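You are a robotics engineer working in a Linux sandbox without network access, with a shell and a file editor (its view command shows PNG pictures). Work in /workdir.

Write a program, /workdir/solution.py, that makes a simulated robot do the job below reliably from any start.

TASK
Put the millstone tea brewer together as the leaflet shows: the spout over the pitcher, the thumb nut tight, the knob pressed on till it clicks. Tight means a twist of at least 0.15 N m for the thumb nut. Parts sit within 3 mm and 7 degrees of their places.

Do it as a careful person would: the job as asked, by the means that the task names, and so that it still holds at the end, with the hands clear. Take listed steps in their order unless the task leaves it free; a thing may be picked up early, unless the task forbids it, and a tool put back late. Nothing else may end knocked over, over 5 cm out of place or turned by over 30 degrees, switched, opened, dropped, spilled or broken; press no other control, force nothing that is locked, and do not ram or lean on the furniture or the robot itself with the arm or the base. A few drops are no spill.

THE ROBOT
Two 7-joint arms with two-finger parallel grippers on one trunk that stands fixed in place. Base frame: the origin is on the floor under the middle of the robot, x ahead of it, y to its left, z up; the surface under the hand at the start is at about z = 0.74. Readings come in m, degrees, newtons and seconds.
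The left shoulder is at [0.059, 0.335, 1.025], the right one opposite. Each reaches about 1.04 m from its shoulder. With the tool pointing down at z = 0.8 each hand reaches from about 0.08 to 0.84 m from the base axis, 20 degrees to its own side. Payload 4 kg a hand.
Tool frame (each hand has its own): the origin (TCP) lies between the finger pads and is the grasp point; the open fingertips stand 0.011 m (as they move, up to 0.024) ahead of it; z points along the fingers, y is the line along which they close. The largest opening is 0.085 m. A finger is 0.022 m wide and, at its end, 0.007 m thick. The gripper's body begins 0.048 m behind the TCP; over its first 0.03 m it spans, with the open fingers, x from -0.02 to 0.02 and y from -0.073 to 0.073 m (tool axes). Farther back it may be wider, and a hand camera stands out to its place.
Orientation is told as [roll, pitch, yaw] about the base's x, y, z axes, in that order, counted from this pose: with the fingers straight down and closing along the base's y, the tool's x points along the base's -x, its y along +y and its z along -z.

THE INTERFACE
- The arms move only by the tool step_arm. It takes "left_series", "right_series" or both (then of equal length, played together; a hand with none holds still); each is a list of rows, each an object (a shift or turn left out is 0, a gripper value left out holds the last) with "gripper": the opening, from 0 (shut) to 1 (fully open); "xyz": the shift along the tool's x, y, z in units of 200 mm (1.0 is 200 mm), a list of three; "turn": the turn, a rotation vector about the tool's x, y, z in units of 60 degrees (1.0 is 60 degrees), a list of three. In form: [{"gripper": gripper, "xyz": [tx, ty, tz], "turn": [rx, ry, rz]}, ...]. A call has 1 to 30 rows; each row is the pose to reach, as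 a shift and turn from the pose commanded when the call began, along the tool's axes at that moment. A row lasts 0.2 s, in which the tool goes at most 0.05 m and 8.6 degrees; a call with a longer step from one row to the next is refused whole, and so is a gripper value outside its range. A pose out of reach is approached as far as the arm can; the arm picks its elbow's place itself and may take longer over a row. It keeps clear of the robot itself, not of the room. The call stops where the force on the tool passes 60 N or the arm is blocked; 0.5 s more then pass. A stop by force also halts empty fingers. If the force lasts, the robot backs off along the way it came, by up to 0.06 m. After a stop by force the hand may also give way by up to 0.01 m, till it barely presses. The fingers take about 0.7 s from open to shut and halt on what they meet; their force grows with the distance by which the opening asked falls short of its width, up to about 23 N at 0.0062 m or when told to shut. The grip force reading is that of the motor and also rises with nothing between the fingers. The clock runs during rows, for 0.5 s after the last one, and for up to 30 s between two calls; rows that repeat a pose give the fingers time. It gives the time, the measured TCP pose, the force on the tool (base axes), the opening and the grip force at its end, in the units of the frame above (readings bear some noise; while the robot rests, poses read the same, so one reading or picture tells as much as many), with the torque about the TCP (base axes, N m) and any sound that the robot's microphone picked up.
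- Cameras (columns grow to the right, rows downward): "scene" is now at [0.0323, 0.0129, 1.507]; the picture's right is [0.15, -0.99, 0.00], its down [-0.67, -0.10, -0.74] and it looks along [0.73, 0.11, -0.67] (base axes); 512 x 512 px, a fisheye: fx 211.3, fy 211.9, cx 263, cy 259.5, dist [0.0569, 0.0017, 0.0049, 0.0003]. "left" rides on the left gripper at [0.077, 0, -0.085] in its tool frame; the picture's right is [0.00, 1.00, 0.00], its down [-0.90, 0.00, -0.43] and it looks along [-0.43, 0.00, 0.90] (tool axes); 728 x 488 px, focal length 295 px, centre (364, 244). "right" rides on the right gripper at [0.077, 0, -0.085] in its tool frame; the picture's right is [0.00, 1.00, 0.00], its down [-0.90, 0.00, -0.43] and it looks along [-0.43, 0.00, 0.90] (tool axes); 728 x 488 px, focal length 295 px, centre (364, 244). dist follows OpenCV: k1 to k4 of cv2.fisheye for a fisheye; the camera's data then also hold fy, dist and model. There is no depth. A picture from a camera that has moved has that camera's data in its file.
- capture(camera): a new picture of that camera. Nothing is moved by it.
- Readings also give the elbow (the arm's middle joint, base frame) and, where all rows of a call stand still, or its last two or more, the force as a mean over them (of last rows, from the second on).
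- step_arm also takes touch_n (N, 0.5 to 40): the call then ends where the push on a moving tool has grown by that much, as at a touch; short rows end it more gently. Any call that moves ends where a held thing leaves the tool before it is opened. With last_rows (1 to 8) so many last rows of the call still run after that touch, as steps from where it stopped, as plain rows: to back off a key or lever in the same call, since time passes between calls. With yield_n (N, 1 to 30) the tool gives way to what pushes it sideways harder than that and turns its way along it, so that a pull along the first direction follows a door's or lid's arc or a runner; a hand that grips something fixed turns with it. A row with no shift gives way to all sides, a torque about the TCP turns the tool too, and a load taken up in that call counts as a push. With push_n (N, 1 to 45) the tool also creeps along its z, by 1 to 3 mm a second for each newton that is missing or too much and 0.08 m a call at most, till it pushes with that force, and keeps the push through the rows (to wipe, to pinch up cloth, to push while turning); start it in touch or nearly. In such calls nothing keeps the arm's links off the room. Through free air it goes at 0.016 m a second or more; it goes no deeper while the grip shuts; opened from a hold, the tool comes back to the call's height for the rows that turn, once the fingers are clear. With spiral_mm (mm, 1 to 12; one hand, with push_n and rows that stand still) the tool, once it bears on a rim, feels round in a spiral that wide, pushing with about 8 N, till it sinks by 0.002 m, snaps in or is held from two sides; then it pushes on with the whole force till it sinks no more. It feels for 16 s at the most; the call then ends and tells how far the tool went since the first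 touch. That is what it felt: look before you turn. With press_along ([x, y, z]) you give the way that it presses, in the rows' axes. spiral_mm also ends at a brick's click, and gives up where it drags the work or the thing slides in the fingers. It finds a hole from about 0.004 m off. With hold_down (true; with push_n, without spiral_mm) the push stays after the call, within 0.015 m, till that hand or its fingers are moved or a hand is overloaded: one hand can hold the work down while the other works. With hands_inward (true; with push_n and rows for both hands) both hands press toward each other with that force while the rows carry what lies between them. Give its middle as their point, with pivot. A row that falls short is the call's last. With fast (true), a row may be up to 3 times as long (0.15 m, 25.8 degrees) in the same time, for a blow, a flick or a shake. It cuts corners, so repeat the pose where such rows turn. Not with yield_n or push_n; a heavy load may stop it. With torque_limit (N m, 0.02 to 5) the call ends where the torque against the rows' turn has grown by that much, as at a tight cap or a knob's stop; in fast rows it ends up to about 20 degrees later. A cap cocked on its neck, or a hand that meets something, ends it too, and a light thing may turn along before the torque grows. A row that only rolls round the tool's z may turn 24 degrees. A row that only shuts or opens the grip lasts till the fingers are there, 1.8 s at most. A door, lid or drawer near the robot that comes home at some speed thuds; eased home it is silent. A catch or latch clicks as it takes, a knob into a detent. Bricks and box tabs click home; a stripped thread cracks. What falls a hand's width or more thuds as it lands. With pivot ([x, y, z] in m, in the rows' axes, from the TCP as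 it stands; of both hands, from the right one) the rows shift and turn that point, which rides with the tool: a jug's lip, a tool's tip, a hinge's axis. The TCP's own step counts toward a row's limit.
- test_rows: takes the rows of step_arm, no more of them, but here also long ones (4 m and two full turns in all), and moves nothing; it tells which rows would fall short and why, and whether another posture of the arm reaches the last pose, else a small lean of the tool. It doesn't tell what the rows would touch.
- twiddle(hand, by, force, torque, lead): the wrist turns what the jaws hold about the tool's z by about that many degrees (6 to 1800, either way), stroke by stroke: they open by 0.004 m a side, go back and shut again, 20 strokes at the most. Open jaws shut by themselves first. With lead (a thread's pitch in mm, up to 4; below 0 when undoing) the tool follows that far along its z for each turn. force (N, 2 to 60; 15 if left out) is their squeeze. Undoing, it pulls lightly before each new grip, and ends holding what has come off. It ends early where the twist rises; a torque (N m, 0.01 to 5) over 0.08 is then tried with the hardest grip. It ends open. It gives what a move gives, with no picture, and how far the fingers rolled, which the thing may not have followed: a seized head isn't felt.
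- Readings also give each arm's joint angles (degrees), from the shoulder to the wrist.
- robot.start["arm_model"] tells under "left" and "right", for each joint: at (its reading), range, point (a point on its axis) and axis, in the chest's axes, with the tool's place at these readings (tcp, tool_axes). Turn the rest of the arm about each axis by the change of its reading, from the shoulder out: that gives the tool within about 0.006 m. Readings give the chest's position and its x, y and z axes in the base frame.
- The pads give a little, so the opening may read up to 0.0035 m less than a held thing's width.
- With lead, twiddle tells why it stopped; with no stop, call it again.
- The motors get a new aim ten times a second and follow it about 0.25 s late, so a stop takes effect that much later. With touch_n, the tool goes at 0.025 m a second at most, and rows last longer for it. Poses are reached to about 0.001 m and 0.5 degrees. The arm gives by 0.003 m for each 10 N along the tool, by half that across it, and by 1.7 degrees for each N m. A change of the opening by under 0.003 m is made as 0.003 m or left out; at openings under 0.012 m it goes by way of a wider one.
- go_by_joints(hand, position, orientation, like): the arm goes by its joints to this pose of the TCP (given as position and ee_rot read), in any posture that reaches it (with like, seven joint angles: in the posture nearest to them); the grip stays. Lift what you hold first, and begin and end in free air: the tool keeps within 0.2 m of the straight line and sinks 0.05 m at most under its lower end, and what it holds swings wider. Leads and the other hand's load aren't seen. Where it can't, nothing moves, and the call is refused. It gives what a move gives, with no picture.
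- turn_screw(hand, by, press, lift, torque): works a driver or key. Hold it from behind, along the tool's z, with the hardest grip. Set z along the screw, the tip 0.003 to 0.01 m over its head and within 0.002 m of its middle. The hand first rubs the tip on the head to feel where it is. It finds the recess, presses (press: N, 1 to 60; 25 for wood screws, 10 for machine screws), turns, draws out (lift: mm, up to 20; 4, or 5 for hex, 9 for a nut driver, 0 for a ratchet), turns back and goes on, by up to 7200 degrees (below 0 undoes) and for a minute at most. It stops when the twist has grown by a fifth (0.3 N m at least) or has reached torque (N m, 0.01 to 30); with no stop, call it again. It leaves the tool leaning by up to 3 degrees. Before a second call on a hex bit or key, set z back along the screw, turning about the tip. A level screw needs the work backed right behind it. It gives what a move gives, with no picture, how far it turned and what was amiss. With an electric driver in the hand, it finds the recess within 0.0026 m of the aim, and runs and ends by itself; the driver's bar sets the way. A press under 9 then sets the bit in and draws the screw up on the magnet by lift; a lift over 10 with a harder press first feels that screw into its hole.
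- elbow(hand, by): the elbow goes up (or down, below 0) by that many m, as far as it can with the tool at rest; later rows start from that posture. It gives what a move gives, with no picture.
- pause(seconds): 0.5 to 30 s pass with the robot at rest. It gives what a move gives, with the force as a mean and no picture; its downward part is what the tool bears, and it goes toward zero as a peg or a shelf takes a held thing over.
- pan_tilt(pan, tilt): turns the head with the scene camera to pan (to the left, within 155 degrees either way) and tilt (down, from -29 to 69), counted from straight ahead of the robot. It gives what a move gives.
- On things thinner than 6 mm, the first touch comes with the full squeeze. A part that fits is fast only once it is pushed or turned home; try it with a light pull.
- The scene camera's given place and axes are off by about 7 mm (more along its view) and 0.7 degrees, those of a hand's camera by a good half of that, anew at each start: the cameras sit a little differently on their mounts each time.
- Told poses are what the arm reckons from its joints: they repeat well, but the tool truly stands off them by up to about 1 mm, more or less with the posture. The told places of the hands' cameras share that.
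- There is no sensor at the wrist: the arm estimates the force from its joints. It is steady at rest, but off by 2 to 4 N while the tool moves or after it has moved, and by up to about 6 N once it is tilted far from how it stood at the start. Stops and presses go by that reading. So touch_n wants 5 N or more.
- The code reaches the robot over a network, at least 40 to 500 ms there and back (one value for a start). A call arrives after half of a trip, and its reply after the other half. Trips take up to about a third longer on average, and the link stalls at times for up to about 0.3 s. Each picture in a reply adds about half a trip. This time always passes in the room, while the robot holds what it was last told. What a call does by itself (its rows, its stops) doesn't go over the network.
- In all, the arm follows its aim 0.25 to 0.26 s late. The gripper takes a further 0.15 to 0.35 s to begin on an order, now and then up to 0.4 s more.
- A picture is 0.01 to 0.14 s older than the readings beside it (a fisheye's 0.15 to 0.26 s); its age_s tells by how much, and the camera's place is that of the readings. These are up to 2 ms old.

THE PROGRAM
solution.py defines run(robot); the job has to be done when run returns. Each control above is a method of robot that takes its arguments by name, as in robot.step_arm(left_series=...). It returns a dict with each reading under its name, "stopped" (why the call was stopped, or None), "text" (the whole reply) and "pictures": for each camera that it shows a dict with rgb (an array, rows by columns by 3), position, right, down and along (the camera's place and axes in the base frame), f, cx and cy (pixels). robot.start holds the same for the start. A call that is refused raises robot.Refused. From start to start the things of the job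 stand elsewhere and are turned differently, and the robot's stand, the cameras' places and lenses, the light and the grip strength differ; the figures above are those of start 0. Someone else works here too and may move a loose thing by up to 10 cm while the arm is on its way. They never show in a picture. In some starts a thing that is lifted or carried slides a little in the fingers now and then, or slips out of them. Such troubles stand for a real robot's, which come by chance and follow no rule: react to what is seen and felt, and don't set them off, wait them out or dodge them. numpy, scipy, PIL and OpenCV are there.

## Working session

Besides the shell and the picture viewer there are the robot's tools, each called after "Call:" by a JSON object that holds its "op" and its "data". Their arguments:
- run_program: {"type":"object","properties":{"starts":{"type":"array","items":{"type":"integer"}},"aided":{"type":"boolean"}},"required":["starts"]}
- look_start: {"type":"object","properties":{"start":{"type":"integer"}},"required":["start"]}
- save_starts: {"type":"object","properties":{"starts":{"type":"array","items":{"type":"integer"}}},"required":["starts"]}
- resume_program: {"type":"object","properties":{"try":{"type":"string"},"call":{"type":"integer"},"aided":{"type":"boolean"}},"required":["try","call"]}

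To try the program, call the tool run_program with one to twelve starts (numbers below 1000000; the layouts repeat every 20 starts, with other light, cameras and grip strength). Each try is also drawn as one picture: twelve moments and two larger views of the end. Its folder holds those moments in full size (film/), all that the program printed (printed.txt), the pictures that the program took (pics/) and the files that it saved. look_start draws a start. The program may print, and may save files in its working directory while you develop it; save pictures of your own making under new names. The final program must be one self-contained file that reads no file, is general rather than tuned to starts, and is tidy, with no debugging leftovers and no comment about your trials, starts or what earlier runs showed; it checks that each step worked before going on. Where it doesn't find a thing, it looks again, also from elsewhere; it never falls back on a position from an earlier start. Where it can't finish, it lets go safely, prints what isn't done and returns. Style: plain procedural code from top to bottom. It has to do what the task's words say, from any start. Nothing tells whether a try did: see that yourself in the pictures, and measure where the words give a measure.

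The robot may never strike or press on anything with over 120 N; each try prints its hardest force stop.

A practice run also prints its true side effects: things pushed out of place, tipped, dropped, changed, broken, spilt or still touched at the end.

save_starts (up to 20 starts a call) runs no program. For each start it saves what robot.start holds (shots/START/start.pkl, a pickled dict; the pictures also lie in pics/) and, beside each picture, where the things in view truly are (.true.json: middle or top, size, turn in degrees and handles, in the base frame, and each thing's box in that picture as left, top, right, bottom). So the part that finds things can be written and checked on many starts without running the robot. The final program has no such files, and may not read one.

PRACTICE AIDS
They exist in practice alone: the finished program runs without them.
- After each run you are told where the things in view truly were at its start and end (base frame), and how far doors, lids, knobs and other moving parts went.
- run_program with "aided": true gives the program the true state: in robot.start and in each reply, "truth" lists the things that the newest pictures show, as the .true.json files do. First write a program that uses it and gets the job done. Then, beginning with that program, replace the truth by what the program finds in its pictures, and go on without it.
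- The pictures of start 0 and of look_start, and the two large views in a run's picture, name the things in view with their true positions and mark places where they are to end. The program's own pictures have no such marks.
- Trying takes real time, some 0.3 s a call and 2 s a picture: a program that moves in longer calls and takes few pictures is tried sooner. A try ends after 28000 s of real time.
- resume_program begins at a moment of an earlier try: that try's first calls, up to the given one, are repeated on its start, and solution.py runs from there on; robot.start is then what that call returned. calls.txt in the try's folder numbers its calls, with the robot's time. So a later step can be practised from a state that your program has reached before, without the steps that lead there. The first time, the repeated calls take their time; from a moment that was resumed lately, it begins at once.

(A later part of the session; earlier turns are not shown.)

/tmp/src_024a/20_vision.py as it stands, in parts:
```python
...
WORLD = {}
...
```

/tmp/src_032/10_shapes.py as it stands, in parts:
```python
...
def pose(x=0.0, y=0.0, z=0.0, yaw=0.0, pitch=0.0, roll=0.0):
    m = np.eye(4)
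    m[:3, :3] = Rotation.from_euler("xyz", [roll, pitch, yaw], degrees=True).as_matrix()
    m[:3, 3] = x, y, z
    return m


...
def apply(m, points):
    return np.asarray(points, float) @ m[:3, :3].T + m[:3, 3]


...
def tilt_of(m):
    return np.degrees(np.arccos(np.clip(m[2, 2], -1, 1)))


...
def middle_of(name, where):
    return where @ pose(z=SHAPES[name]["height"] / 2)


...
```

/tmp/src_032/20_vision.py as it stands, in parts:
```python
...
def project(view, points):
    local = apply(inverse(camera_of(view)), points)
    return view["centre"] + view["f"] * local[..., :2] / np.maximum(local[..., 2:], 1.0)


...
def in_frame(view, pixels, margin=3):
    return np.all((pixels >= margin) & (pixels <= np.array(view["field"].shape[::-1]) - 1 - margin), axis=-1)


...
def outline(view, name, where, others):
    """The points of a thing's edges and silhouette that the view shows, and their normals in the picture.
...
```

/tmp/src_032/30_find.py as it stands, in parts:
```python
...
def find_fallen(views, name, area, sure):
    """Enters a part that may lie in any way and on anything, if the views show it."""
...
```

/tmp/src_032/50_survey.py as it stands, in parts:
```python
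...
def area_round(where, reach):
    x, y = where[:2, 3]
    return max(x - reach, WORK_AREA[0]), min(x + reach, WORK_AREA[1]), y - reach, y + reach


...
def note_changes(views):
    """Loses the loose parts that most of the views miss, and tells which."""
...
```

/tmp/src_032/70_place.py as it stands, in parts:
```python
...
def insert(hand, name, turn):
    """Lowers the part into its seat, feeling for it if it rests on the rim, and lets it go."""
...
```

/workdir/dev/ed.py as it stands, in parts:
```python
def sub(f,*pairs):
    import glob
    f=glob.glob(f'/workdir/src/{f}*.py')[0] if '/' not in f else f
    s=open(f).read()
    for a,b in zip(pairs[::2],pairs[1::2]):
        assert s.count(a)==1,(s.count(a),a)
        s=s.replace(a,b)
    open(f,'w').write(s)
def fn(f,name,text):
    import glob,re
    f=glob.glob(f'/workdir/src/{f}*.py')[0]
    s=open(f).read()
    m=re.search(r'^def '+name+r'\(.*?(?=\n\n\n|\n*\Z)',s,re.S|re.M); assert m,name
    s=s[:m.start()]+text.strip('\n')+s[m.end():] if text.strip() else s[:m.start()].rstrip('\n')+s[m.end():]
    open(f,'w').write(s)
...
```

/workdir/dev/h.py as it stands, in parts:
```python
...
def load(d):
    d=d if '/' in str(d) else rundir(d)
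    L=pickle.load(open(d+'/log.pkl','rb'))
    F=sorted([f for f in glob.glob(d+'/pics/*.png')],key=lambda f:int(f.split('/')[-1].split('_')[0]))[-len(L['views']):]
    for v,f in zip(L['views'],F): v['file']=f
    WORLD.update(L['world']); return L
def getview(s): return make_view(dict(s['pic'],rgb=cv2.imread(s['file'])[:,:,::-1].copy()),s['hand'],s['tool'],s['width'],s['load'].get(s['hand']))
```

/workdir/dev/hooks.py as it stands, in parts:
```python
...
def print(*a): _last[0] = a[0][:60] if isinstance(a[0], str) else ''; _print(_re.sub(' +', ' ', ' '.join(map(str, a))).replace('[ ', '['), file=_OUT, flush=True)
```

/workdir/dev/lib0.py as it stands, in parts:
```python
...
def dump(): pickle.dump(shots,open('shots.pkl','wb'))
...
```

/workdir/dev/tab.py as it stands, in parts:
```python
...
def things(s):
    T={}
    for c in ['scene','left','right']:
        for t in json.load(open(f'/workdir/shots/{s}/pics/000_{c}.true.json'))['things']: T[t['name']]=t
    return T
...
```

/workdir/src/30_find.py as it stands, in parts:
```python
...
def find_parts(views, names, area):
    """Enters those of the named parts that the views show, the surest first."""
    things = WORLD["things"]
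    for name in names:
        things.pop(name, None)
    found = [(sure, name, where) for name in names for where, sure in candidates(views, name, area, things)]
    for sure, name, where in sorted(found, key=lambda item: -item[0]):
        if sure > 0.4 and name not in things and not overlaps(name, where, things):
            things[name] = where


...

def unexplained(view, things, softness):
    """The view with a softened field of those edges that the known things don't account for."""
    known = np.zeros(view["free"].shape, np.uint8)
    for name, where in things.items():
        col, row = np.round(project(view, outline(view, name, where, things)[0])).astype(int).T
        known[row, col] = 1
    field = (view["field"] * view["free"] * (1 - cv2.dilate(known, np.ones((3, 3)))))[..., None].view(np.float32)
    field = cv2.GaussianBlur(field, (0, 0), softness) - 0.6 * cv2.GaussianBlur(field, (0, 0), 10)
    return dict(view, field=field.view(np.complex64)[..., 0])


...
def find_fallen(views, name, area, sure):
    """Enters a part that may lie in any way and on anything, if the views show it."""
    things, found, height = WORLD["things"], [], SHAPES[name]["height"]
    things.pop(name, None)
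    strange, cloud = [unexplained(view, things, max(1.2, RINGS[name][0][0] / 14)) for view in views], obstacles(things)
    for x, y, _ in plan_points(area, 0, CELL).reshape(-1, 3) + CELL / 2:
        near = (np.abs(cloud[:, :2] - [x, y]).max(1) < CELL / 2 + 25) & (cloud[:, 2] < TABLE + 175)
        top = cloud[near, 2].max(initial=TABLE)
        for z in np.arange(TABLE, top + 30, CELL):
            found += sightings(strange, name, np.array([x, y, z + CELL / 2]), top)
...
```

View /workdir/pics/z.png

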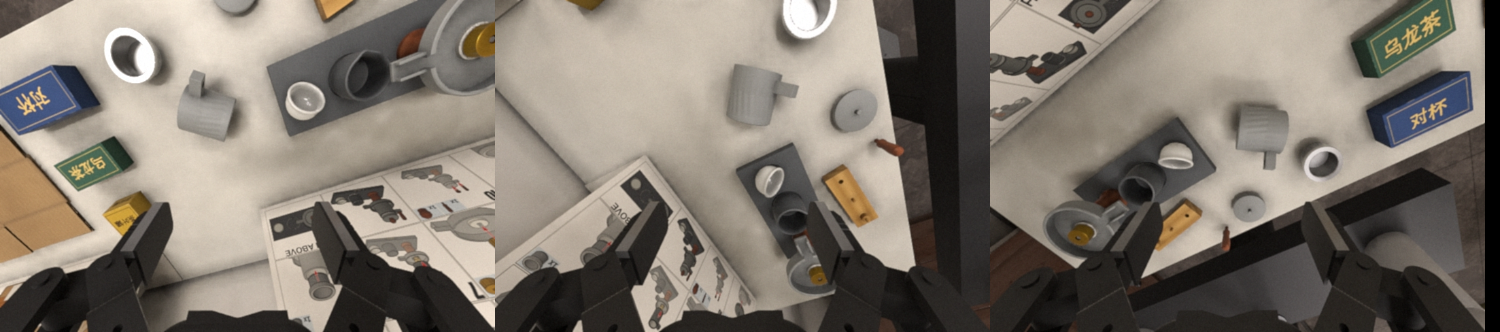

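```bash
cd /workdir && kill -- -$(cat /tmp/bash_jobs.1000/2dd82499140d/pid); sed -n '/^def make_view/,/^def calibrate/p' src/20_vision.py
```

```text
def make_view(picture, hand, tool, width, load=None):
    """A picture with its brightness and colour channels, its field of edge directions and its geometry."""
    rgb = np.asarray(picture["rgb"], np.float32)
    r, g, b = cv2.split(rgb)
    grey = cv2.GaussianBlur((r + 2 * g + b) / 4, (0, 0), 0.7)
    image = np.dstack([grey, cv2.GaussianBlur(np.dstack([r - g, (r + g) / 2 - b]) * 0.6, (0, 0), 1.0)])
    field = edge_field(image)
    power = np.abs(field)
    faint = np.maximum(2.5 * np.sqrt(np.median(power)), 0.8 + 0.012 * cv2.blur(grey, (7, 7)))
    told = np.eye(4)
    told[:3] = np.c_[picture["right"], picture["down"], picture["along"], 1000 * np.asarray(picture["position"])]
    told[:3, :3] = Rotation.from_matrix(told[:3, :3]).as_matrix()
    view = dict(rgb=rgb, image=image, field=(field / (power + faint ** 2)).astype(np.complex64), faint=faint,
                told=told, hand=hand, tool=tool, width=width, f=picture["f"], free=np.ones_like(grey),
                centre=np.array([picture["cx"], picture["cy"]]) - 0.5,
                held={load["name"]: tool @ load["grip"]} if load else {})
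    for box in finger_boxes(width) + PALM_BOXES:
        pixels = project(view, apply(tool, corners(np.add(box, [-3, 3, -3, 3, 0, 3]))))
        cv2.fillConvexPoly(view["free"], cv2.convexHull(np.clip(pixels, -9999, 9999).astype(np.int32)), 0)
    low, high = np.percentile(grey[view["free"] > 0], [70, 92])
    view["white"] = rgb[(grey >= low) & (grey <= high)].mean(0)
    return view


def in_frame(view, pixels, margin=3):
    return np.all((pixels >= margin) & (pixels <= np.array(view["field"].shape[::-1]) - 1 - margin), axis=-1)


def sample(image, pixels):
    """The image's values at a two-dimensional array of pixel positions."""
    if np.iscomplexobj(image):
        return sample(image[..., None].view(np.float32), pixels).view(np.complex64)[..., 0]
    return cv2.remap(image, np.clip(pixels, -9, 9999).astype(np.float32), None, cv2.INTER_LINEAR)


def crossing(starts, end, box):
    """From where to where, as shares of the way, the lines from the starts to the end run through a box."""
    way = end - starts
    way[np.abs(way) < 1e-9] = 1e-9
    a, b = (np.array(box[0::2]) - starts) / way, (np.array(box[1::2]) - starts) / way
    return np.maximum(np.minimum(a, b).max(-1), 0), np.minimum(np.maximum(a, b).min(-1), 1)


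def behind_hand(view, points):
    to_tool = inverse(view["tool"])
    starts, eye = apply(to_tool, points), apply(to_tool, camera_of(view)[:3, 3])
    hidden = np.zeros(len(points), bool)
    for box in finger_boxes(view["width"]) + PALM_BOXES:
        enter, leave = crossing(starts, eye, np.add(box, [-1, 1, -1, 1, -1, 1]))
        hidden |= enter < leave
    return hidden


def behind_thing(view, points, name, where):
    shape, to_thing = SHAPES[name], inverse(where)
    starts, eye = apply(to_thing, points), apply(to_thing, camera_of(view)[:3, 3])
    enter, leave = crossing(starts, eye, shape["bounds"])
    hidden = enter < leave
    if hidden.any():
        shares = np.linspace(enter[hidden], leave[hidden], 40)[..., None]
        hidden[hidden] = in_solid(shape, starts[hidden] + shares * (eye - starts[hidden])).any(0)
    return hidden


def silhouette(shape, eye):
    """The points at which a turned surface faces away from the eye, and its normals there."""
    r, z, nr, nz = shape["flank"].T
    cosine = (nr * r - nz * (eye[2] - z)) / (nr * np.hypot(eye[0], eye[1]) + 1e-9)
    r, z, nr, nz = np.tile(shape["flank"][np.abs(cosine) < 1].T, 2)
    half = np.arccos(cosine[np.abs(cosine) < 1])
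    a = np.arctan2(eye[1], eye[0]) + np.r_[half, -half]
    points, tangents, before, after = shape["bends"]
    turning = ((eye - points) * before).sum(1) * ((eye - points) * after).sum(1) < 0
    normals = unit(np.cross(tangents, eye - points))
    normals *= np.sign((normals * before).sum(1))[:, None]
    return (np.vstack([np.c_[r * np.cos(a), r * np.sin(a), z], points[turning]]),
            np.vstack([np.c_[nr * np.cos(a), nr * np.sin(a), nz], normals[turning]]))


def outline(view, name, where, others):
    """The points of a thing's edges and silhouette that the view shows, and their normals in the picture.

    With None for the others, only the thing itself hides any of them.
    """
    shape, camera = SHAPES[name], camera_of(view)
    eye = apply(inverse(where), camera[:3, 3])
    points, outward = shape["points"], shape["outward"]
    normals = np.cross(shape["tangents"], eye - points)
    if "flank" in shape:
        rim, facing = silhouette(shape, eye)
        points, normals, outward = np.vstack([points, rim]), np.vstack([normals, facing]), np.vstack([outward, facing])
    normals = normals * np.sign((normals * outward).sum(1) + 1e-9)[:, None]
    points, lifted = apply(where, points), apply(where, points + 0.45 * outward)
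    seen = ~behind_thing(view, lifted, name, where)
    if others is not None:
        seen[seen] = in_frame(view, project(view, points[seen])) & ~behind_hand(view, points[seen])
        for other, place in {**others, **view["held"]}.items():
            if other != name:
                seen[seen] = ~behind_thing(view, points[seen] + [0, 0, 1], other, place)
    return points[seen], unit((normals[seen] @ where[:3, :3].T @ camera[:3, :3])[:, :2])


# ---------------------------------------------------------------- fitting shapes to pictures

def agreement(view, pixels, normals):
    """How well the picture's edges run along an outline, from -1 to 1 for each point."""
    return (sample(view["field"], pixels) * (normals[..., 0] - 1j * normals[..., 1]) ** 2).real


def support(views, name, where, others):
    """The mean agreement along a thing's outline; 0 if too little of it is in view."""
    found = [np.zeros(10)]
    for view in views:
        points, normals = outline(view, name, where, others)
        if len(points):
            found.append(agreement(view, project(view, points)[None], normals)[0])
    return np.concatenate(found).mean()


def grid(a, b, reach, step):
    """Shifts along the directions a and b, within a circle."""
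    u = np.arange(-int(reach / step), int(reach / step) + 1) * step
    return np.array([i * np.asarray(a) + j * np.asarray(b) for i in u for j in u if np.hypot(i, j) <= reach], float)


def level_grid(reach, step):
    return grid([1, 0, 0], [0, 1, 0], reach, step)


def cube_grid(reach, step):
    u = np.arange(-reach, reach + 0.01, step)
    return np.stack(np.meshgrid(u, u, u), -1).reshape(-1, 3)


def turns_within(where, reach, step):
    """The pose turned about its own axis, by steps to both sides."""
    return [where @ pose(yaw=a) for a in sorted(np.arange(-reach, reach + 0.01, step), key=abs)]


def search(views, name, guesses, shifts, others, doubt=0.4):
    """Of the guessed poses, each tried with all the shifts, the one that accounts for the most edges."""
    best, best_score = guesses[0], -np.inf
    for guess in guesses:
        score = np.zeros(len(shifts))
        for view in views:
            points, normals = outline(view, name, guess, others)
            if len(points):
                score += (agreement(view, project(view, points + shifts[:, None]), normals) - doubt).sum(1)
        score -= 0.01 * np.linalg.norm(shifts, axis=1)
        if score.max() > best_score:
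            best, best_score = pose(*shifts[score.argmax()]) @ guess, score.max()
    return best


def edge_offsets(view, pixels, normals, reach):
    """How far along each normal the nearest clear edge lies (pixels), and how much it counts."""
    steps = np.arange(-reach - 1, reach + 1.01, 0.5)
    across = pixels[:, None] + steps[:, None] * normals[:, None]
    along = (normals[:, ::-1] * [1, -1])[:, None]
    values = sum(sample(view["image"], across + k * along) for k in (-1, 0, 1)) / 3
    slope = np.linalg.norm(values[:, 2:] - values[:, :-2], axis=2)
    before, here, after, steps = slope[:, :-2], slope[:, 1:-1], slope[:, 2:], steps[2:-2]
    rating = np.sqrt(here) * ((here >= before) & (here > after)) * np.exp(-0.7 * (steps / reach) ** 2)
    best = np.arange(len(pixels)), rating.argmax(1)
    before, here, after = before[best], here[best], after[best]
    fine = np.clip(0.25 * (after - before) / np.maximum(2 * here - before - after, 1e-6), -0.25, 0.25)
    faint = sample(view["faint"], pixels[None])[0]
    return steps[best[1]] + fine, (rating[best] > 0) * here ** 2 / (here ** 2 + 4 * faint ** 2 + 1e-6)


def balanced(normals):
    """Weights by which all directions of an outline count about alike."""
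    weights = 1 / (((normals @ normals[::4].T) ** 2 > 0.9).mean(1) + 0.05)
    return weights / weights.mean()


def exactness(views, name, where, others):
    """The share of a thing's outline that has a clear edge within about a pixel."""
    found = [np.zeros(20)]
    for view in views:
        points, normals = outline(view, name, where, others)
        if len(points):
            miss, weight = edge_offsets(view, project(view, points), normals, 4)
            found.append(weight * np.exp(-miss ** 2) * balanced(normals))
    return np.concatenate(found).mean()


def edge_equations(view, points, normals, reach):
    """Weighted edge offsets, and how each changes as its point moves (per mm, base axes)."""
    pixels = project(view, points)
    miss, weight = edge_offsets(view, pixels, normals, reach)
    weight = np.sqrt(weight) / (1 + (miss / (0.5 * reach)) ** 2)
    rates = np.stack([((project(view, points + 0.1 * e) - pixels) * normals).sum(1) / 0.1 for e in np.eye(3)], 1)
    return miss * weight, rates * weight[:, None]


def with_turns(rates, arms):
    return np.c_[rates, np.radians(np.cross(arms, rates))]


def refine(views, name, guess, slack, others, prior=None, axes=np.eye(3), reaches=(3, 2, 1.5)):
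    """Fits a pose to the edges. slack is how far it may well differ from the prior along and about the axes."""
    where, prior = guess, guess if prior is None else prior
    stiffness = np.kron(np.eye(2), axes.T) * (2.0 / np.array(slack, float))[:, None]
    for reach in reaches:
        outlines = [(view, *outline(view, name, where, others)) for view in views]
        first = inverse(where)
        for _ in range(3):
            rows, misses = [stiffness], [stiffness @ offset(where, prior)]
            for view, points, normals in outlines:
                if len(points):
                    moved = apply(where @ first, points)
                    miss, rates = edge_equations(view, moved, normals, reach)
                    rows.append(with_turns(rates, moved - where[:3, 3]))
                    misses.append(miss)
            where = nudged(where, np.linalg.lstsq(np.vstack(rows), np.concatenate(misses), rcond=None)[0])
    return where


def best_fit(views, name, guesses, slack, others, **options):
    fits = [refine(views, name, guess, slack, others, **options) for guess in guesses]
    return max(fits, key=lambda where: support(views, name, where, others))


def calibrate(hand, views, things):
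```

```bash
cd /workdir && python3 - <<'E'
import sys; sys.path.insert(0,'dev')
from ed import *
fn('30','unexplained','''
def stencil(view, points, size):
    """A mask of the picture that is 0 within that many pixels round the points, and 1 elsewhere."""
    mask, pixels = np.ones(view["free"].shape, np.uint8), project(view, points)
    col, row = np.round(pixels[in_frame(view, pixels)]).astype(int).T
    mask[row, col] = 0
    return cv2.erode(mask, np.ones((2 * size + 1, 2 * size + 1)))


def unexplained(view, things, softness):
    """The view with a softened field of those edges that the known things and the clutter don't account for."""
    known = np.vstack([outline(view, name, where, things)[0] for name, where in things.items()])
    clutter = np.vstack([WORLD["clutter"] + [0, 0, z] for z in range(-30, 15, 10)])
    field = view["field"] * view["free"] * stencil(view, known, 1) * stencil(view, clutter, 7)
    field = field[..., None].view(np.float32)
    field = cv2.GaussianBlur(field, (0, 0), softness) - 0.6 * cv2.GaussianBlur(field, (0, 0), 10)
    return dict(view, field=field.view(np.complex64)[..., 0])
''')
sub('30','''    things.pop(name, None)
    strange,''','''    if name in things:
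        found.append((np.inf, things.pop(name)))
    strange,''',
'''    """Enters a part that may lie in any way and on anything, if the views show it."""''',
'''    """Enters a part anew that may lie in any way and on anything, if the views show it."""''')
E
sed -n '/^def project/,/^def edge_field/p' src/20_vision.py
cat > dev/t45.py <<'E'
import sys,pickle,glob,numpy as np
out=[]
for d in sorted(glob.glob('runs/0[123]*_start*')):
    try: L=pickle.load(open(d+'/log.pkl','rb'))
    except Exception: continue
    V=L['views']
    if not V or not V[0].get('truth') or 'clutter' not in L['world'] or 'tag' not in V[0]: continue
    i=0
    while i<len(V)-3:
        S=V[i:i+4]
        if all(s['tag'].endswith('look_round') and s['tool'][2,3]>950 and set(s['things'])==set(S[0]['things']) for s in S) and len(S[0]['done'])<11:
            for n in ("pillar", "pitcher", "cup", "bed", "washer", "nut", "bowl", "basket", "lid", "handle", "knob"):
                T=[t for s in S for t in s['truth'] if t['name'].endswith(n)]
                if n not in S[0]['things'] and T and T[0]['centre']==T[-1]['centre']:
                    t=T[-1]
                    if t['tilt']>6 or t['foot_top_z'][0]>.77: out.append((d,i,n)); print(d[5:],i,n,t['centre'],t['tilt'])
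            i+=4
        else: i+=1
pickle.dump(out,open('/tmp/cases.pkl','wb')); print(len(out))
E
python3 dev/t45.py | tail -3
```

```text
def project(view, points):
    local = apply(inverse(camera_of(view)), points)
    return view["centre"] + view["f"] * local[..., :2] / np.maximum(local[..., 2:], 1.0)


def make_view(picture, hand, tool, width, load=None):
    """A picture with its brightness and colour channels, its field of edge directions and its geometry."""
    rgb = np.asarray(picture["rgb"], np.float32)
    r, g, b = cv2.split(rgb)
    grey = cv2.GaussianBlur((r + 2 * g + b) / 4, (0, 0), 0.7)
    image = np.dstack([grey, cv2.GaussianBlur(np.dstack([r - g, (r + g) / 2 - b]) * 0.6, (0, 0), 1.0)])
    field = edge_field(image)
    power = np.abs(field)
    faint = np.maximum(2.5 * np.sqrt(np.median(power)), 0.8 + 0.012 * cv2.blur(grey, (7, 7)))
    told = np.eye(4)
    told[:3] = np.c_[picture["right"], picture["down"], picture["along"], 1000 * np.asarray(picture["position"])]
    told[:3, :3] = Rotation.from_matrix(told[:3, :3]).as_matrix()
    view = dict(rgb=rgb, image=image, field=(field / (power + faint ** 2)).astype(np.complex64), faint=faint,
                told=told, hand=hand, tool=tool, width=width, f=picture["f"], free=np.ones_like(grey),
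                centre=np.array([picture["cx"], picture["cy"]]) - 0.5,
                held={load["name"]: tool @ load["grip"]} if load else {})
    for box in finger_boxes(width) + PALM_BOXES:
        pixels = project(view, apply(tool, corners(np.add(box, [-3, 3, -3, 3, 0, 3]))))
        cv2.fillConvexPoly(view["free"], cv2.convexHull(np.clip(pixels, -9999, 9999).astype(np.int32)), 0)
    low, high = np.percentile(grey[view["free"] > 0], [70, 92])
    view["white"] = rgb[(grey >= low) & (grey <= high)].mean(0)
    return view


def in_frame(view, pixels, margin=3):
    return np.all((pixels >= margin) & (pixels <= np.array(view["field"].shape[::-1]) - 1 - margin), axis=-1)


def sample(image, pixels):
    """The image's values at a two-dimensional array of pixel positions."""
    if np.iscomplexobj(image):
        return sample(image[..., None].view(np.float32), pixels).view(np.complex64)[..., 0]
    return cv2.remap(image, np.clip(pixels, -9, 9999).astype(np.float32), None, cv2.INTER_LINEAR)


def crossing(starts, end, box):
    """From where to where, as shares of the way, the lines from the starts to the end run through a box."""
    way = end - starts
    way[np.abs(way) < 1e-9] = 1e-9
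    a, b = (np.array(box[0::2]) - starts) / way, (np.array(box[1::2]) - starts) / way
    return np.maximum(np.minimum(a, b).max(-1), 0), np.minimum(np.maximum(a, b).min(-1), 1)


def behind_hand(view, points):
    to_tool = inverse(view["tool"])
    starts, eye = apply(to_tool, points), apply(to_tool, camera_of(view)[:3, 3])
    hidden = np.zeros(len(points), bool)
    for box in finger_boxes(view["width"]) + PALM_BOXES:
        enter, leave = crossing(starts, eye, np.add(box, [-1, 1, -1, 1, -1, 1]))
        hidden |= enter < leave
    return hidden


def behind_thing(view, points, name, where):
    shape, to_thing = SHAPES[name], inverse(where)
    starts, eye = apply(to_thing, points), apply(to_thing, camera_of(view)[:3, 3])
    enter, leave = crossing(starts, eye, shape["bounds"])
    hidden = enter < leave
    if hidden.any():
        shares = np.linspace(enter[hidden], leave[hidden], 40)[..., None]
        hidden[hidden] = in_solid(shape, starts[hidden] + shares * (eye - starts[hidden])).any(0)
    return hidden


def silhouette(shape, eye):
    """The points at which a turned surface faces away from the eye, and its normals there."""
    r, z, nr, nz = shape["flank"].T
    cosine = (nr * r - nz * (eye[2] - z)) / (nr * np.hypot(eye[0], eye[1]) + 1e-9)
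    r, z, nr, nz = np.tile(shape["flank"][np.abs(cosine) < 1].T, 2)
    half = np.arccos(cosine[np.abs(cosine) < 1])
    a = np.arctan2(eye[1], eye[0]) + np.r_[half, -half]
    points, tangents, before, after = shape["bends"]
    turning = ((eye - points) * before).sum(1) * ((eye - points) * after).sum(1) < 0
    normals = unit(np.cross(tangents, eye - points))
    normals *= np.sign((normals * before).sum(1))[:, None]
    return (np.vstack([np.c_[r * np.cos(a), r * np.sin(a), z], points[turning]]),
            np.vstack([np.c_[nr * np.cos(a), nr * np.sin(a), nz], normals[turning]]))


def outline(view, name, where, others):
    """The points of a thing's edges and silhouette that the view shows, and their normals in the picture.

    With None for the others, only the thing itself hides any of them.
    """
    shape, camera = SHAPES[name], camera_of(view)
    eye = apply(inverse(where), camera[:3, 3])
    points, outward = shape["points"], shape["outward"]
    normals = np.cross(shape["tangents"], eye - points)
    if "flank" in shape:
        rim, facing = silhouette(shape, eye)
        points, normals, outward = np.vstack([points, rim]), np.vstack([normals, facing]), np.vstack([outward, facing])
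    normals = normals * np.sign((normals * outward).sum(1) + 1e-9)[:, None]
    points, lifted = apply(where, points), apply(where, points + 0.45 * outward)
    seen = ~behind_thing(view, lifted, name, where)
    if others is not None:
        seen[seen] = in_frame(view, project(view, points[seen])) & ~behind_hand(view, points[seen])
        for other, place in {**others, **view["held"]}.items():
            if other != name:
                seen[seen] = ~behind_thing(view, points[seen] + [0, 0, 1], other, place)
    return points[seen], unit((normals[seen] @ where[:3, :3].T @ camera[:3, :3])[:, :2])


# ---------------------------------------------------------------- fitting shapes to pictures

def agreement(view, pixels, normals):
    """How well the picture's edges run along an outline, from -1 to 1 for each point."""
    return (sample(view["field"], pixels) * (normals[..., 0] - 1j * normals[..., 1]) ** 2).real


def support(views, name, where, others):
    """The mean agreement along a thing's outline; 0 if too little of it is in view."""
    found = [np.zeros(10)]
    for view in views:
        points, normals = outline(view, name, where, others)
        if len(points):
            found.append(agreement(view, project(view, points)[None], normals)[0])
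    return np.concatenate(found).mean()


def grid(a, b, reach, step):
    """Shifts along the directions a and b, within a circle."""
    u = np.arange(-int(reach / step), int(reach / step) + 1) * step
    return np.array([i * np.asarray(a) + j * np.asarray(b) for i in u for j in u if np.hypot(i, j) <= reach], float)


def level_grid(reach, step):
    return grid([1, 0, 0], [0, 1, 0], reach, step)


def cube_grid(reach, step):
    u = np.arange(-reach, reach + 0.01, step)
    return np.stack(np.meshgrid(u, u, u), -1).reshape(-1, 3)


def turns_within(where, reach, step):
    """The pose turned about its own axis, by steps to both sides."""
    return [where @ pose(yaw=a) for a in sorted(np.arange(-reach, reach + 0.01, step), key=abs)]


def search(views, name, guesses, shifts, others, doubt=0.4):
    """Of the guessed poses, each tried with all the shifts, the one that accounts for the most edges."""
    best, best_score = guesses[0], -np.inf
    for guess in guesses:
        score = np.zeros(len(shifts))
        for view in views:
            points, normals = outline(view, name, guess, others)
            if len(points):
                score += (agreement(view, project(view, points + shifts[:, None]), normals) - doubt).sum(1)
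        score -= 0.01 * np.linalg.norm(shifts, axis=1)
        if score.max() > best_score:
            best, best_score = pose(*shifts[score.argmax()]) @ guess, score.max()
    return best


def edge_offsets(view, pixels, normals, reach):
    """How far along each normal the nearest clear edge lies (pixels), and how much it counts."""
    steps = np.arange(-reach - 1, reach + 1.01, 0.5)
    across = pixels[:, None] + steps[:, None] * normals[:, None]
    along = (normals[:, ::-1] * [1, -1])[:, None]
    values = sum(sample(view["image"], across + k * along) for k in (-1, 0, 1)) / 3
    slope = np.linalg.norm(values[:, 2:] - values[:, :-2], axis=2)
    before, here, after, steps = slope[:, :-2], slope[:, 1:-1], slope[:, 2:], steps[2:-2]
    rating = np.sqrt(here) * ((here >= before) & (here > after)) * np.exp(-0.7 * (steps / reach) ** 2)
    best = np.arange(len(pixels)), rating.argmax(1)
    before, here, after = before[best], here[best], after[best]
    fine = np.clip(0.25 * (after - before) / np.maximum(2 * here - before - after, 1e-6), -0.25, 0.25)
    faint = sample(view["faint"], pixels[None])[0]
    return steps[best[1]] + fine, (rating[best] > 0) * here ** 2 / (here ** 2 + 4 * faint ** 2 + 1e-6)


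def balanced(normals):
    """Weights by which all directions of an outline count about alike."""
    weights = 1 / (((normals @ normals[::4].T) ** 2 > 0.9).mean(1) + 0.05)
    return weights / weights.mean()


def exactness(views, name, where, others):
    """The share of a thing's outline that has a clear edge within about a pixel."""
    found = [np.zeros(20)]
    for view in views:
        points, normals = outline(view, name, where, others)
        if len(points):
            miss, weight = edge_offsets(view, project(view, points), normals, 4)
            found.append(weight * np.exp(-miss ** 2) * balanced(normals))
    return np.concatenate(found).mean()


def edge_equations(view, points, normals, reach):
    """Weighted edge offsets, and how each changes as its point moves (per mm, base axes)."""
    pixels = project(view, points)
    miss, weight = edge_offsets(view, pixels, normals, reach)
    weight = np.sqrt(weight) / (1 + (miss / (0.5 * reach)) ** 2)
    rates = np.stack([((project(view, points + 0.1 * e) - pixels) * normals).sum(1) / 0.1 for e in np.eye(3)], 1)
    return miss * weight, rates * weight[:, None]


def with_turns(rates, arms):
    return np.c_[rates, np.radians(np.cross(arms, rates))]


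def refine(views, name, guess, slack, others, prior=None, axes=np.eye(3), reaches=(3, 2, 1.5)):
    """Fits a pose to the edges. slack is how far it may well differ from the prior along and about the axes."""
    where, prior = guess, guess if prior is None else prior
    stiffness = np.kron(np.eye(2), axes.T) * (2.0 / np.array(slack, float))[:, None]
    for reach in reaches:
        outlines = [(view, *outline(view, name, where, others)) for view in views]
        first = inverse(where)
        for _ in range(3):
            rows, misses = [stiffness], [stiffness @ offset(where, prior)]
            for view, points, normals in outlines:
                if len(points):
                    moved = apply(where @ first, points)
                    miss, rates = edge_equations(view, moved, normals, reach)
                    rows.append(with_turns(rates, moved - where[:3, 3]))
                    misses.append(miss)
            where = nudged(where, np.linalg.lstsq(np.vstack(rows), np.concatenate(misses), rcond=None)[0])
    return where


def best_fit(views, name, guesses, slack, others, **options):
    fits = [refine(views, name, guess, slack, others, **options) for guess in guesses]
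    return max(fits, key=lambda where: support(views, name, where, others))


def calibrate(hand, views, things):
    """Corrects how a hand's camera sits, so that the things stand at one place each in all its views."""
    names = list(things)
    size = 6 + 3 * len(names)
    stiffness = np.diag([0.5, 0.5, 0.5, 4, 4, 4] + [0.3] * (size - 6))
    for scope, reach in (22, 6), (12, 5), (6, 4), (0, 3), (0, 2), (0, 1.5), (0, 1.5):
        rows, misses = [stiffness], [stiffness[:, :6] @ offset(WORLD["mount"][hand], np.eye(4))]
        for view in views:
            for name in names if reach <= 2 else ["base"]:
                seen = things[name]
                if scope:
                    seen = search([view], name, turns_within(seen, 2, 1), level_grid(scope, 1.2), things)
                points, normals = outline(view, name, seen, things)
                if len(points):
                    miss, rates = edge_equations(view, points, normals, reach)
                    row, axes, k = np.zeros((len(points), size)), view["told"][:3, :3], 6 + 3 * names.index(name)
                    row[:, :6] = -with_turns(rates @ axes, (points - camera_of(view)[:3, 3]) @ axes)
                    row[:, k:k + 3] = with_turns(rates, points - seen[:3, 3])[:, [0, 1, 5]]
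                    rows.append(row)
                    misses.append(miss + row[:, k:k + 3] @ offset(things[name], seen)[[0, 1, 5]])
        step = np.linalg.lstsq(np.vstack(rows), np.concatenate(misses), rcond=None)[0]
        WORLD["mount"][hand] = nudged(WORLD["mount"][hand], step[:6])
        for name, (x, y, turn) in zip(names, step[6:].reshape(-1, 3)):
            things[name] = nudged(things[name], [x, y, 0, 0, 0, turn])
032_start23 92 basket [0.368, 0.146, 0.767] 37
032_start23 131 handle [0.394, 0.148, 0.747] 89
76
```

```bash
cd /workdir && cat > dev/t46.py <<'E'
import os; os.environ['OMP_NUM_THREADS']=os.environ['OPENBLAS_NUM_THREADS']='1'
exec(open('/workdir/dev/h.py').read()); cv2.setNumThreads(1)
C=pickle.load(open('/tmp/cases.pkl','rb')); W=[0]
def dbg(*a): W[0]=a[3]
for k in eval(sys.argv[1]):
    d,i,n=C[k]; L=load(d); S=L['views'][i:i+4]
    WORLD.update(things=dict(S[-1]['things']),mount=S[-1]['mount'],done=S[-1]['done']); views=[getview(s) for s in S]
    t=[t for s in S for t in s['truth'] if t['name'].endswith(n)][-1]; c=1000*np.array(t['centre'])
    was=pose(*np.mean([apply(s['tool'],[17,0,0]) for s in S],0)); t0=time.time(); note_changes(views)
    find_fallen(views,n,area_round(was,174),0.25); w=WORLD['things'].get(n)
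    e=np.linalg.norm(middle_of(n,w)[:3,3]-c) if w is not None else 999
    print(k,d[5:],i,n,'ok' if e<16 else 'BAD','e%.0f'%e,'t',t['tilt'],round(tilt_of(w)) if w is not None else '','w%.2f'%W[0],'off%.0f'%np.abs(c-was[:3,3])[:2].max(),'%.0fs'%(time.time()-t0),flush=True)
E
(python3 dev/t46.py 'range(75,-1,-2)' > /tmp/a.txt 2>&1 &) ; (python3 dev/t46.py 'range(74,-1,-2)' > /tmp/b.txt 2>&1 &) ; sleep 5; grep -n "cup" runs/032_start17/dbg.txt | cut -c1-170 | tail; grep "LIES\|again" runs/032_start17/dbg.txt; echo; grep "washer" runs/032_start19/dbg.txt | cut -c1-170 | head -40
```

```text
38:the cup slipped from the fingers; trying again
39:#250 v50 inspect cup [0.9 -0.9 5.2 -0.7 -0.3 0. ] 0.16 TE [39.1 -85.4 -19.2] t0 y-0
40:#266 v54 fallen cup [554.9 -11. 740.2 2.8 0.4] 0.59 0.47
41:#274 v56 relocate cup [555. -11.1 740. 2.4 0. ] 0.85 [-0.1 -0.1 0. ] TE [0. 0.1 -0. ] t0 y0
42:#280 v57 grip cup 47.6 [-0.4 -0.2 0.5 0. -0.1 0.2] [-0.1 -0.1 -0.3 0.1 -0.8 -0. ] 0.46 [555. -11.1 773.2 122.4 180. ]
43:#289 v59 check cup 47.6 [0.2 -0.2 0.2 0.3 0.8 -0. ] 0.9 0.44 0.47 TE [0.3 -0.1 -0.3] t0 y-0
46:#295 v60 check cup 47.6 [0.1 -0.1 -0. 0.1 0.4 -0. ] 0.59 0.5 0.51 TE [-0.2 0. 0.3] t0 y-0
47:#303 v62 inspect cup [-0.1 -0.7 0.8 -0.8 0.5 0. ] 0.9 TE [-0.4 0.1 -0.8] t0 y-0
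48:#303 v62 relocate cup [515.4 75.1 754.2 -90. 0. ] 0.89 [0.1 0.4 -0. ] TE [-0.4 -0.1 -0.2] t0 y0
167:#829 v171 inspect cup [-2.1 1. -0.7 0.6 -1. -0. ] 0.69 TE [-6. 1.8 3.7] t15 y0
#142 v27 LIES T:pitcher [577 345 740] y173 t0
the pitcher slipped from the fingers; trying again
#231 v46 LIES T:cup [555 -11 740] y62 t0
the cup slipped from the fingers; trying again
#463 v93 LIES T:bowl [610 -20 740] y-59 t180
the bowl slipped from the fingers; trying again

#0 v-1 DROPS {np.str_('washer'): np.int64(7), np.str_('lid'): np.int64(17), np.str_('handle'): np.int64(7)}
#417 v85 MARK washer 697.4
#425 v87 relocate washer [407.9 212.5 765.9 -1.7 0. ] 0.84 [1.2 -0.6 0. ] TE [-0.9 0.5 -0.5] t0 y-0
#431 v88 grip washer 28.8 [-1. -0.4 0.3 -0.1 0.3 0. ] [0.3 -0. -0.4 0. 0.3 -0. ] 0.58 [407.9 212.5 788.7 88.3 180. ]
#434 v88 DROPPED washer [464.9 245.2 861.9 3.5 0.3]
#435 v88 LIES T:washer [425 237 738] y103 t62
the washer slipped from the fingers; trying again
#454 v92 inspect washer [-0.6 -0.2 15.9 0.1 0.7 0. ] 0.1 TE [-105.2 19.5 -92.5] t62 y-0
#454 v92 fallen washer [425.3 234.3 752.7 158.6 61.5] 0.55 0.31
#470 v96 fallen washer [425.2 234.3 752.8 155.3 60.9] 0.5 0.31
#481 v98 relocate washer [424.6 235.1 752.8 155.2 60.9] 0.7 [-0.7 0.8 -0.2] TE [0.3 -0.3 -0. ] t62 y0
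#487 v99 grip washer 28.4 [0.8 -0.5 0.4 -0.3 -0.2 0.1] [0.1 -0. -0.3 0. -1.2 -0. ] 0.65 [421.7 242.1 774.9 -100.1 164.5]
#493 v100 check washer 28.4 [-0.3 0.1 0.6 0. -0.2 0. ] 0.63 0.54 0.59 TE [0.2 -0.2 0. ] t86 y-0
#513 v104 inspect washer [0.5 0.9 3.5 -0.1 -0.2 0. ] 0.14 TE [-65.2 -268.7 -79. ] t90 y-0
#513 v104 fallen washer [466. -51.3 753.2 -172.3 83.6] 0.46 0.31
#529 v108 fallen washer [467.1 -48.2 754.1 107.7 90.8] 0.47 0.28
#537 v110 relocate washer [464.9 -51.8 754.4 122.4 88.5] 0.59 [0.4 0.7 -0.3] TE [-0.2 -0.4 0.5] t90 y-0
#544 v111 grip washer 28.0 [-0.3 -0.3 0.2 -0.2 -0.1 -0.3] [-0.5 -0. 0.2 -0. -1.5 0. ] 0.6 [468.1 -46.6 767.9 -121.7 169. ]
#549 v112 check washer 28.0 [-0.3 -0.2 0.3 0. 0.1 0. ] 0.62 0.57 0.64 TE [-0. -0.8 -0.3] t87 y-0
#569 v116 inspect washer [0.6 0.9 3.4 -0.4 -0.3 -0. ] 0.13 TE [-65.3 -270.7 -79. ] t90 y0
#569 v116 fallen washer [618.5 64.3 800.5 91.5 58.8] 0.48 0.39
#585 v120 fallen washer [660.4 25.8 802.1 -54.8 21.4] 0.14 0.15
#609 v126 inspect washer [0.7 0.1 5.6 0.1 0. -0. ] 0.12 TE [-65.5 -269.9 -81.2] t90 y-0
#609 v126 fallen washer [465.1 -53.4 754.9 -122.1 89. ] 0.47 0.29
#625 v130 fallen washer [465.1 -53.4 754.2 -126.5 89.5] 0.46 0.26
#635 v132 relocate washer [465.7 -54.2 754.4 -139.2 88.5] 0.64 [0.6 -0.8 0.8] TE [-0.9 -0. 0.5] t90 y0
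#642 v133 grip washer 28.4 [-0.1 -0.1 -0.5 -0. 0.2 0. ] [0. -0. 0. -0. 1.9 0. ] 0.56 [468.6 -48.9 767.9 61.6 169. ]
#647 v134 check washer 28.4 [-0.1 -0.2 0.2 -0. 0.4 0. ] 0.54 0.55 0.59 TE [-1. 0.4 -0.1] t87 y0
#667 v138 inspect washer [1.7 -0.3 -0.3 -0. 0.2 -0. ] 0.07 TE [-67.4 -267.5 -75.3] t90 y-0
#667 v138 fallen washer [465.7 -53.6 754.9 69.7 90.6] 0.47 0.29
#683 v142 fallen washer [465.4 -53.5 754.8 -22.7 90.2] 0.47 0.34
#692 v144 relocate washer [465.7 -49.2 754.4 -9.5 88.5] 0.59 [-0.1 -0.8 -2. ] TE [-0.4 1.7 0.5] t90 y-0
#698 v145 grip washer 28.4 [0.2 0.1 0.3 0.1 -0.1 0.3] [-0.3 -0.1 -0. -0. 2.9 0. ] 0.41 [465.6 -50.1 767.9 -96.4 169. ]
#703 v146 check washer 28.4 [-0. -0.2 0.2 -0.1 -0.7 -0. ] 0.84 0.38 0.42 TE [-1.3 1.7 0.4] t94 y-0
#723 v150 inspect washer [1.4 1.1 2.8 0. -0.1 0. ] 0.12 TE [-68.2 -268.8 -78.4] t90 y-0
#723 v150 fallen washer [465.2 -49.7 754.4 87.1 89.4] 0.45 0.31
#739 v154 fallen washer [465.2 -54.2 755.6 63.5 91.1] 0.46 0.32
#747 v156 relocate washer [464.8 -49.4 754.4 55.1 88.5] 0.48 [-0.2 -0.3 0.7] TE [-0.9 1.9 0.5] t90 y-0
#753 v157 grip washer 28.0 [-0.5 -0.4 0.1 0.1 0.3 -0.3] [-0.2 -0. 0.2 0. -0.7 0. ] 0.55 [465. -55.5 767.9 91.7 169. ]
#758 v158 check washer 28.0 [-0.1 -0.1 0.7 0. 0. 0. ] 1.26 0.44 0.63 TE [-0.7 1. -0.7] t94 y0
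```

```bash
cd /workdir && python3 - <<'E'
import glob,re
R=[]
for f in glob.glob('runs/02[0-9]_*/dbg.txt')+glob.glob('runs/032_*/dbg.txt'):
    e0=None
    for l in open(f):
        m=re.match(r'#(\d+) v\d+ grip (\w+) \S+ \[.*?\] \[.*?\] (\S+)',l)
        if m: e0=float(m[3])
        m=re.match(r'#(\d+) v\d+ check (\w+) \S+ \[(.*?)\] (\S+) (\S+) (\S+) ?(.*)',l)
        if m and e0: R.append((round(float(m[6])/e0,2),f[5:-8],m[1],m[2],m[3],m[6],m[7]))
R.sort(); print(len(R))
for r in R[:14]: print(*r)
E
cat /tmp/a.txt /tmp/b.txt
```

```text
1016
0.13 032_start20 400 bowl -0.3 0.2 0.4 -0.1 -0.4 9.4 0.07 TE [11.6 -14.7 4.1] t64 y-16
0.15 032_start20 404 bowl 1.1 0.1 -0.8 -0.3 0.7 -9.6 0.08 TE [8.9 -17.2 2.9] t59 y-3
0.47 032_start22 742 handle -0.2 -0.1 -0.5 0.2 -0.2 -0.  0.25 TE [-0.2 0.9 -0.1] t1 y-0
0.51 020_start32 288 washer -0.2 0.2 0.2 -0. -1.3 -0.  0.28 TE [0.3 -0.8 0.4] t1 y0
0.51 032_start18 620 handle -0.3 0.1 0.3 -0.1 0.2 0.  0.25 TE [0.3 0.5 -0.8] t0 y-0
0.53 023_start4 782 handle -0.1 -0. 0.5 0. 0.1 0.  0.31 TE [0. -0.4 0.1] t1 y-0
0.57 025_start102 222 washer -0.7 -0.1 0.2 -0. -0.9 -0.  0.32 TE [-0.2 1.4 0.4] t0 y0
0.57 032_start17 757 handle -0.4 0. 0.2 0.2 -0.6 0.  0.37 TE [-0.5 -0.3 0. ] t1 y0
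0.58 032_start13 635 handle -0.1 -0. 0.3 0.2 -0.2 -0.  0.32 TE [-0.4 -0.5 -0.9] t0 y0
0.59 020_start41 460 handle 0.2 -0.3 1.1 -0. 0.9 -0.  0.33 TE [0.6 0. -1.2] t1 y0
0.59 023_start10 1071 handle 0.2 -0. 0.6 0.2 1.1 -0.  0.29 TE [0.3 -0.6 -0.3] t1 y-0
0.59 032_start21 571 handle 0. -0. 1.2 -0.2 0.3 0.  0.33 TE [0.8 0.7 -0.1] t0 y0
0.61 032_start15 735 handle 0. -0.2 -0.3 0. -0.2 0.  0.33 TE [-0.1 0.2 0.4] t1 y-0
0.62 020_start50 598 handle -0.1 -0.2 0.7 -0.2 0.8 0.  0.37 TE [-0.1 -0.4 -0.4] t0 y0
```

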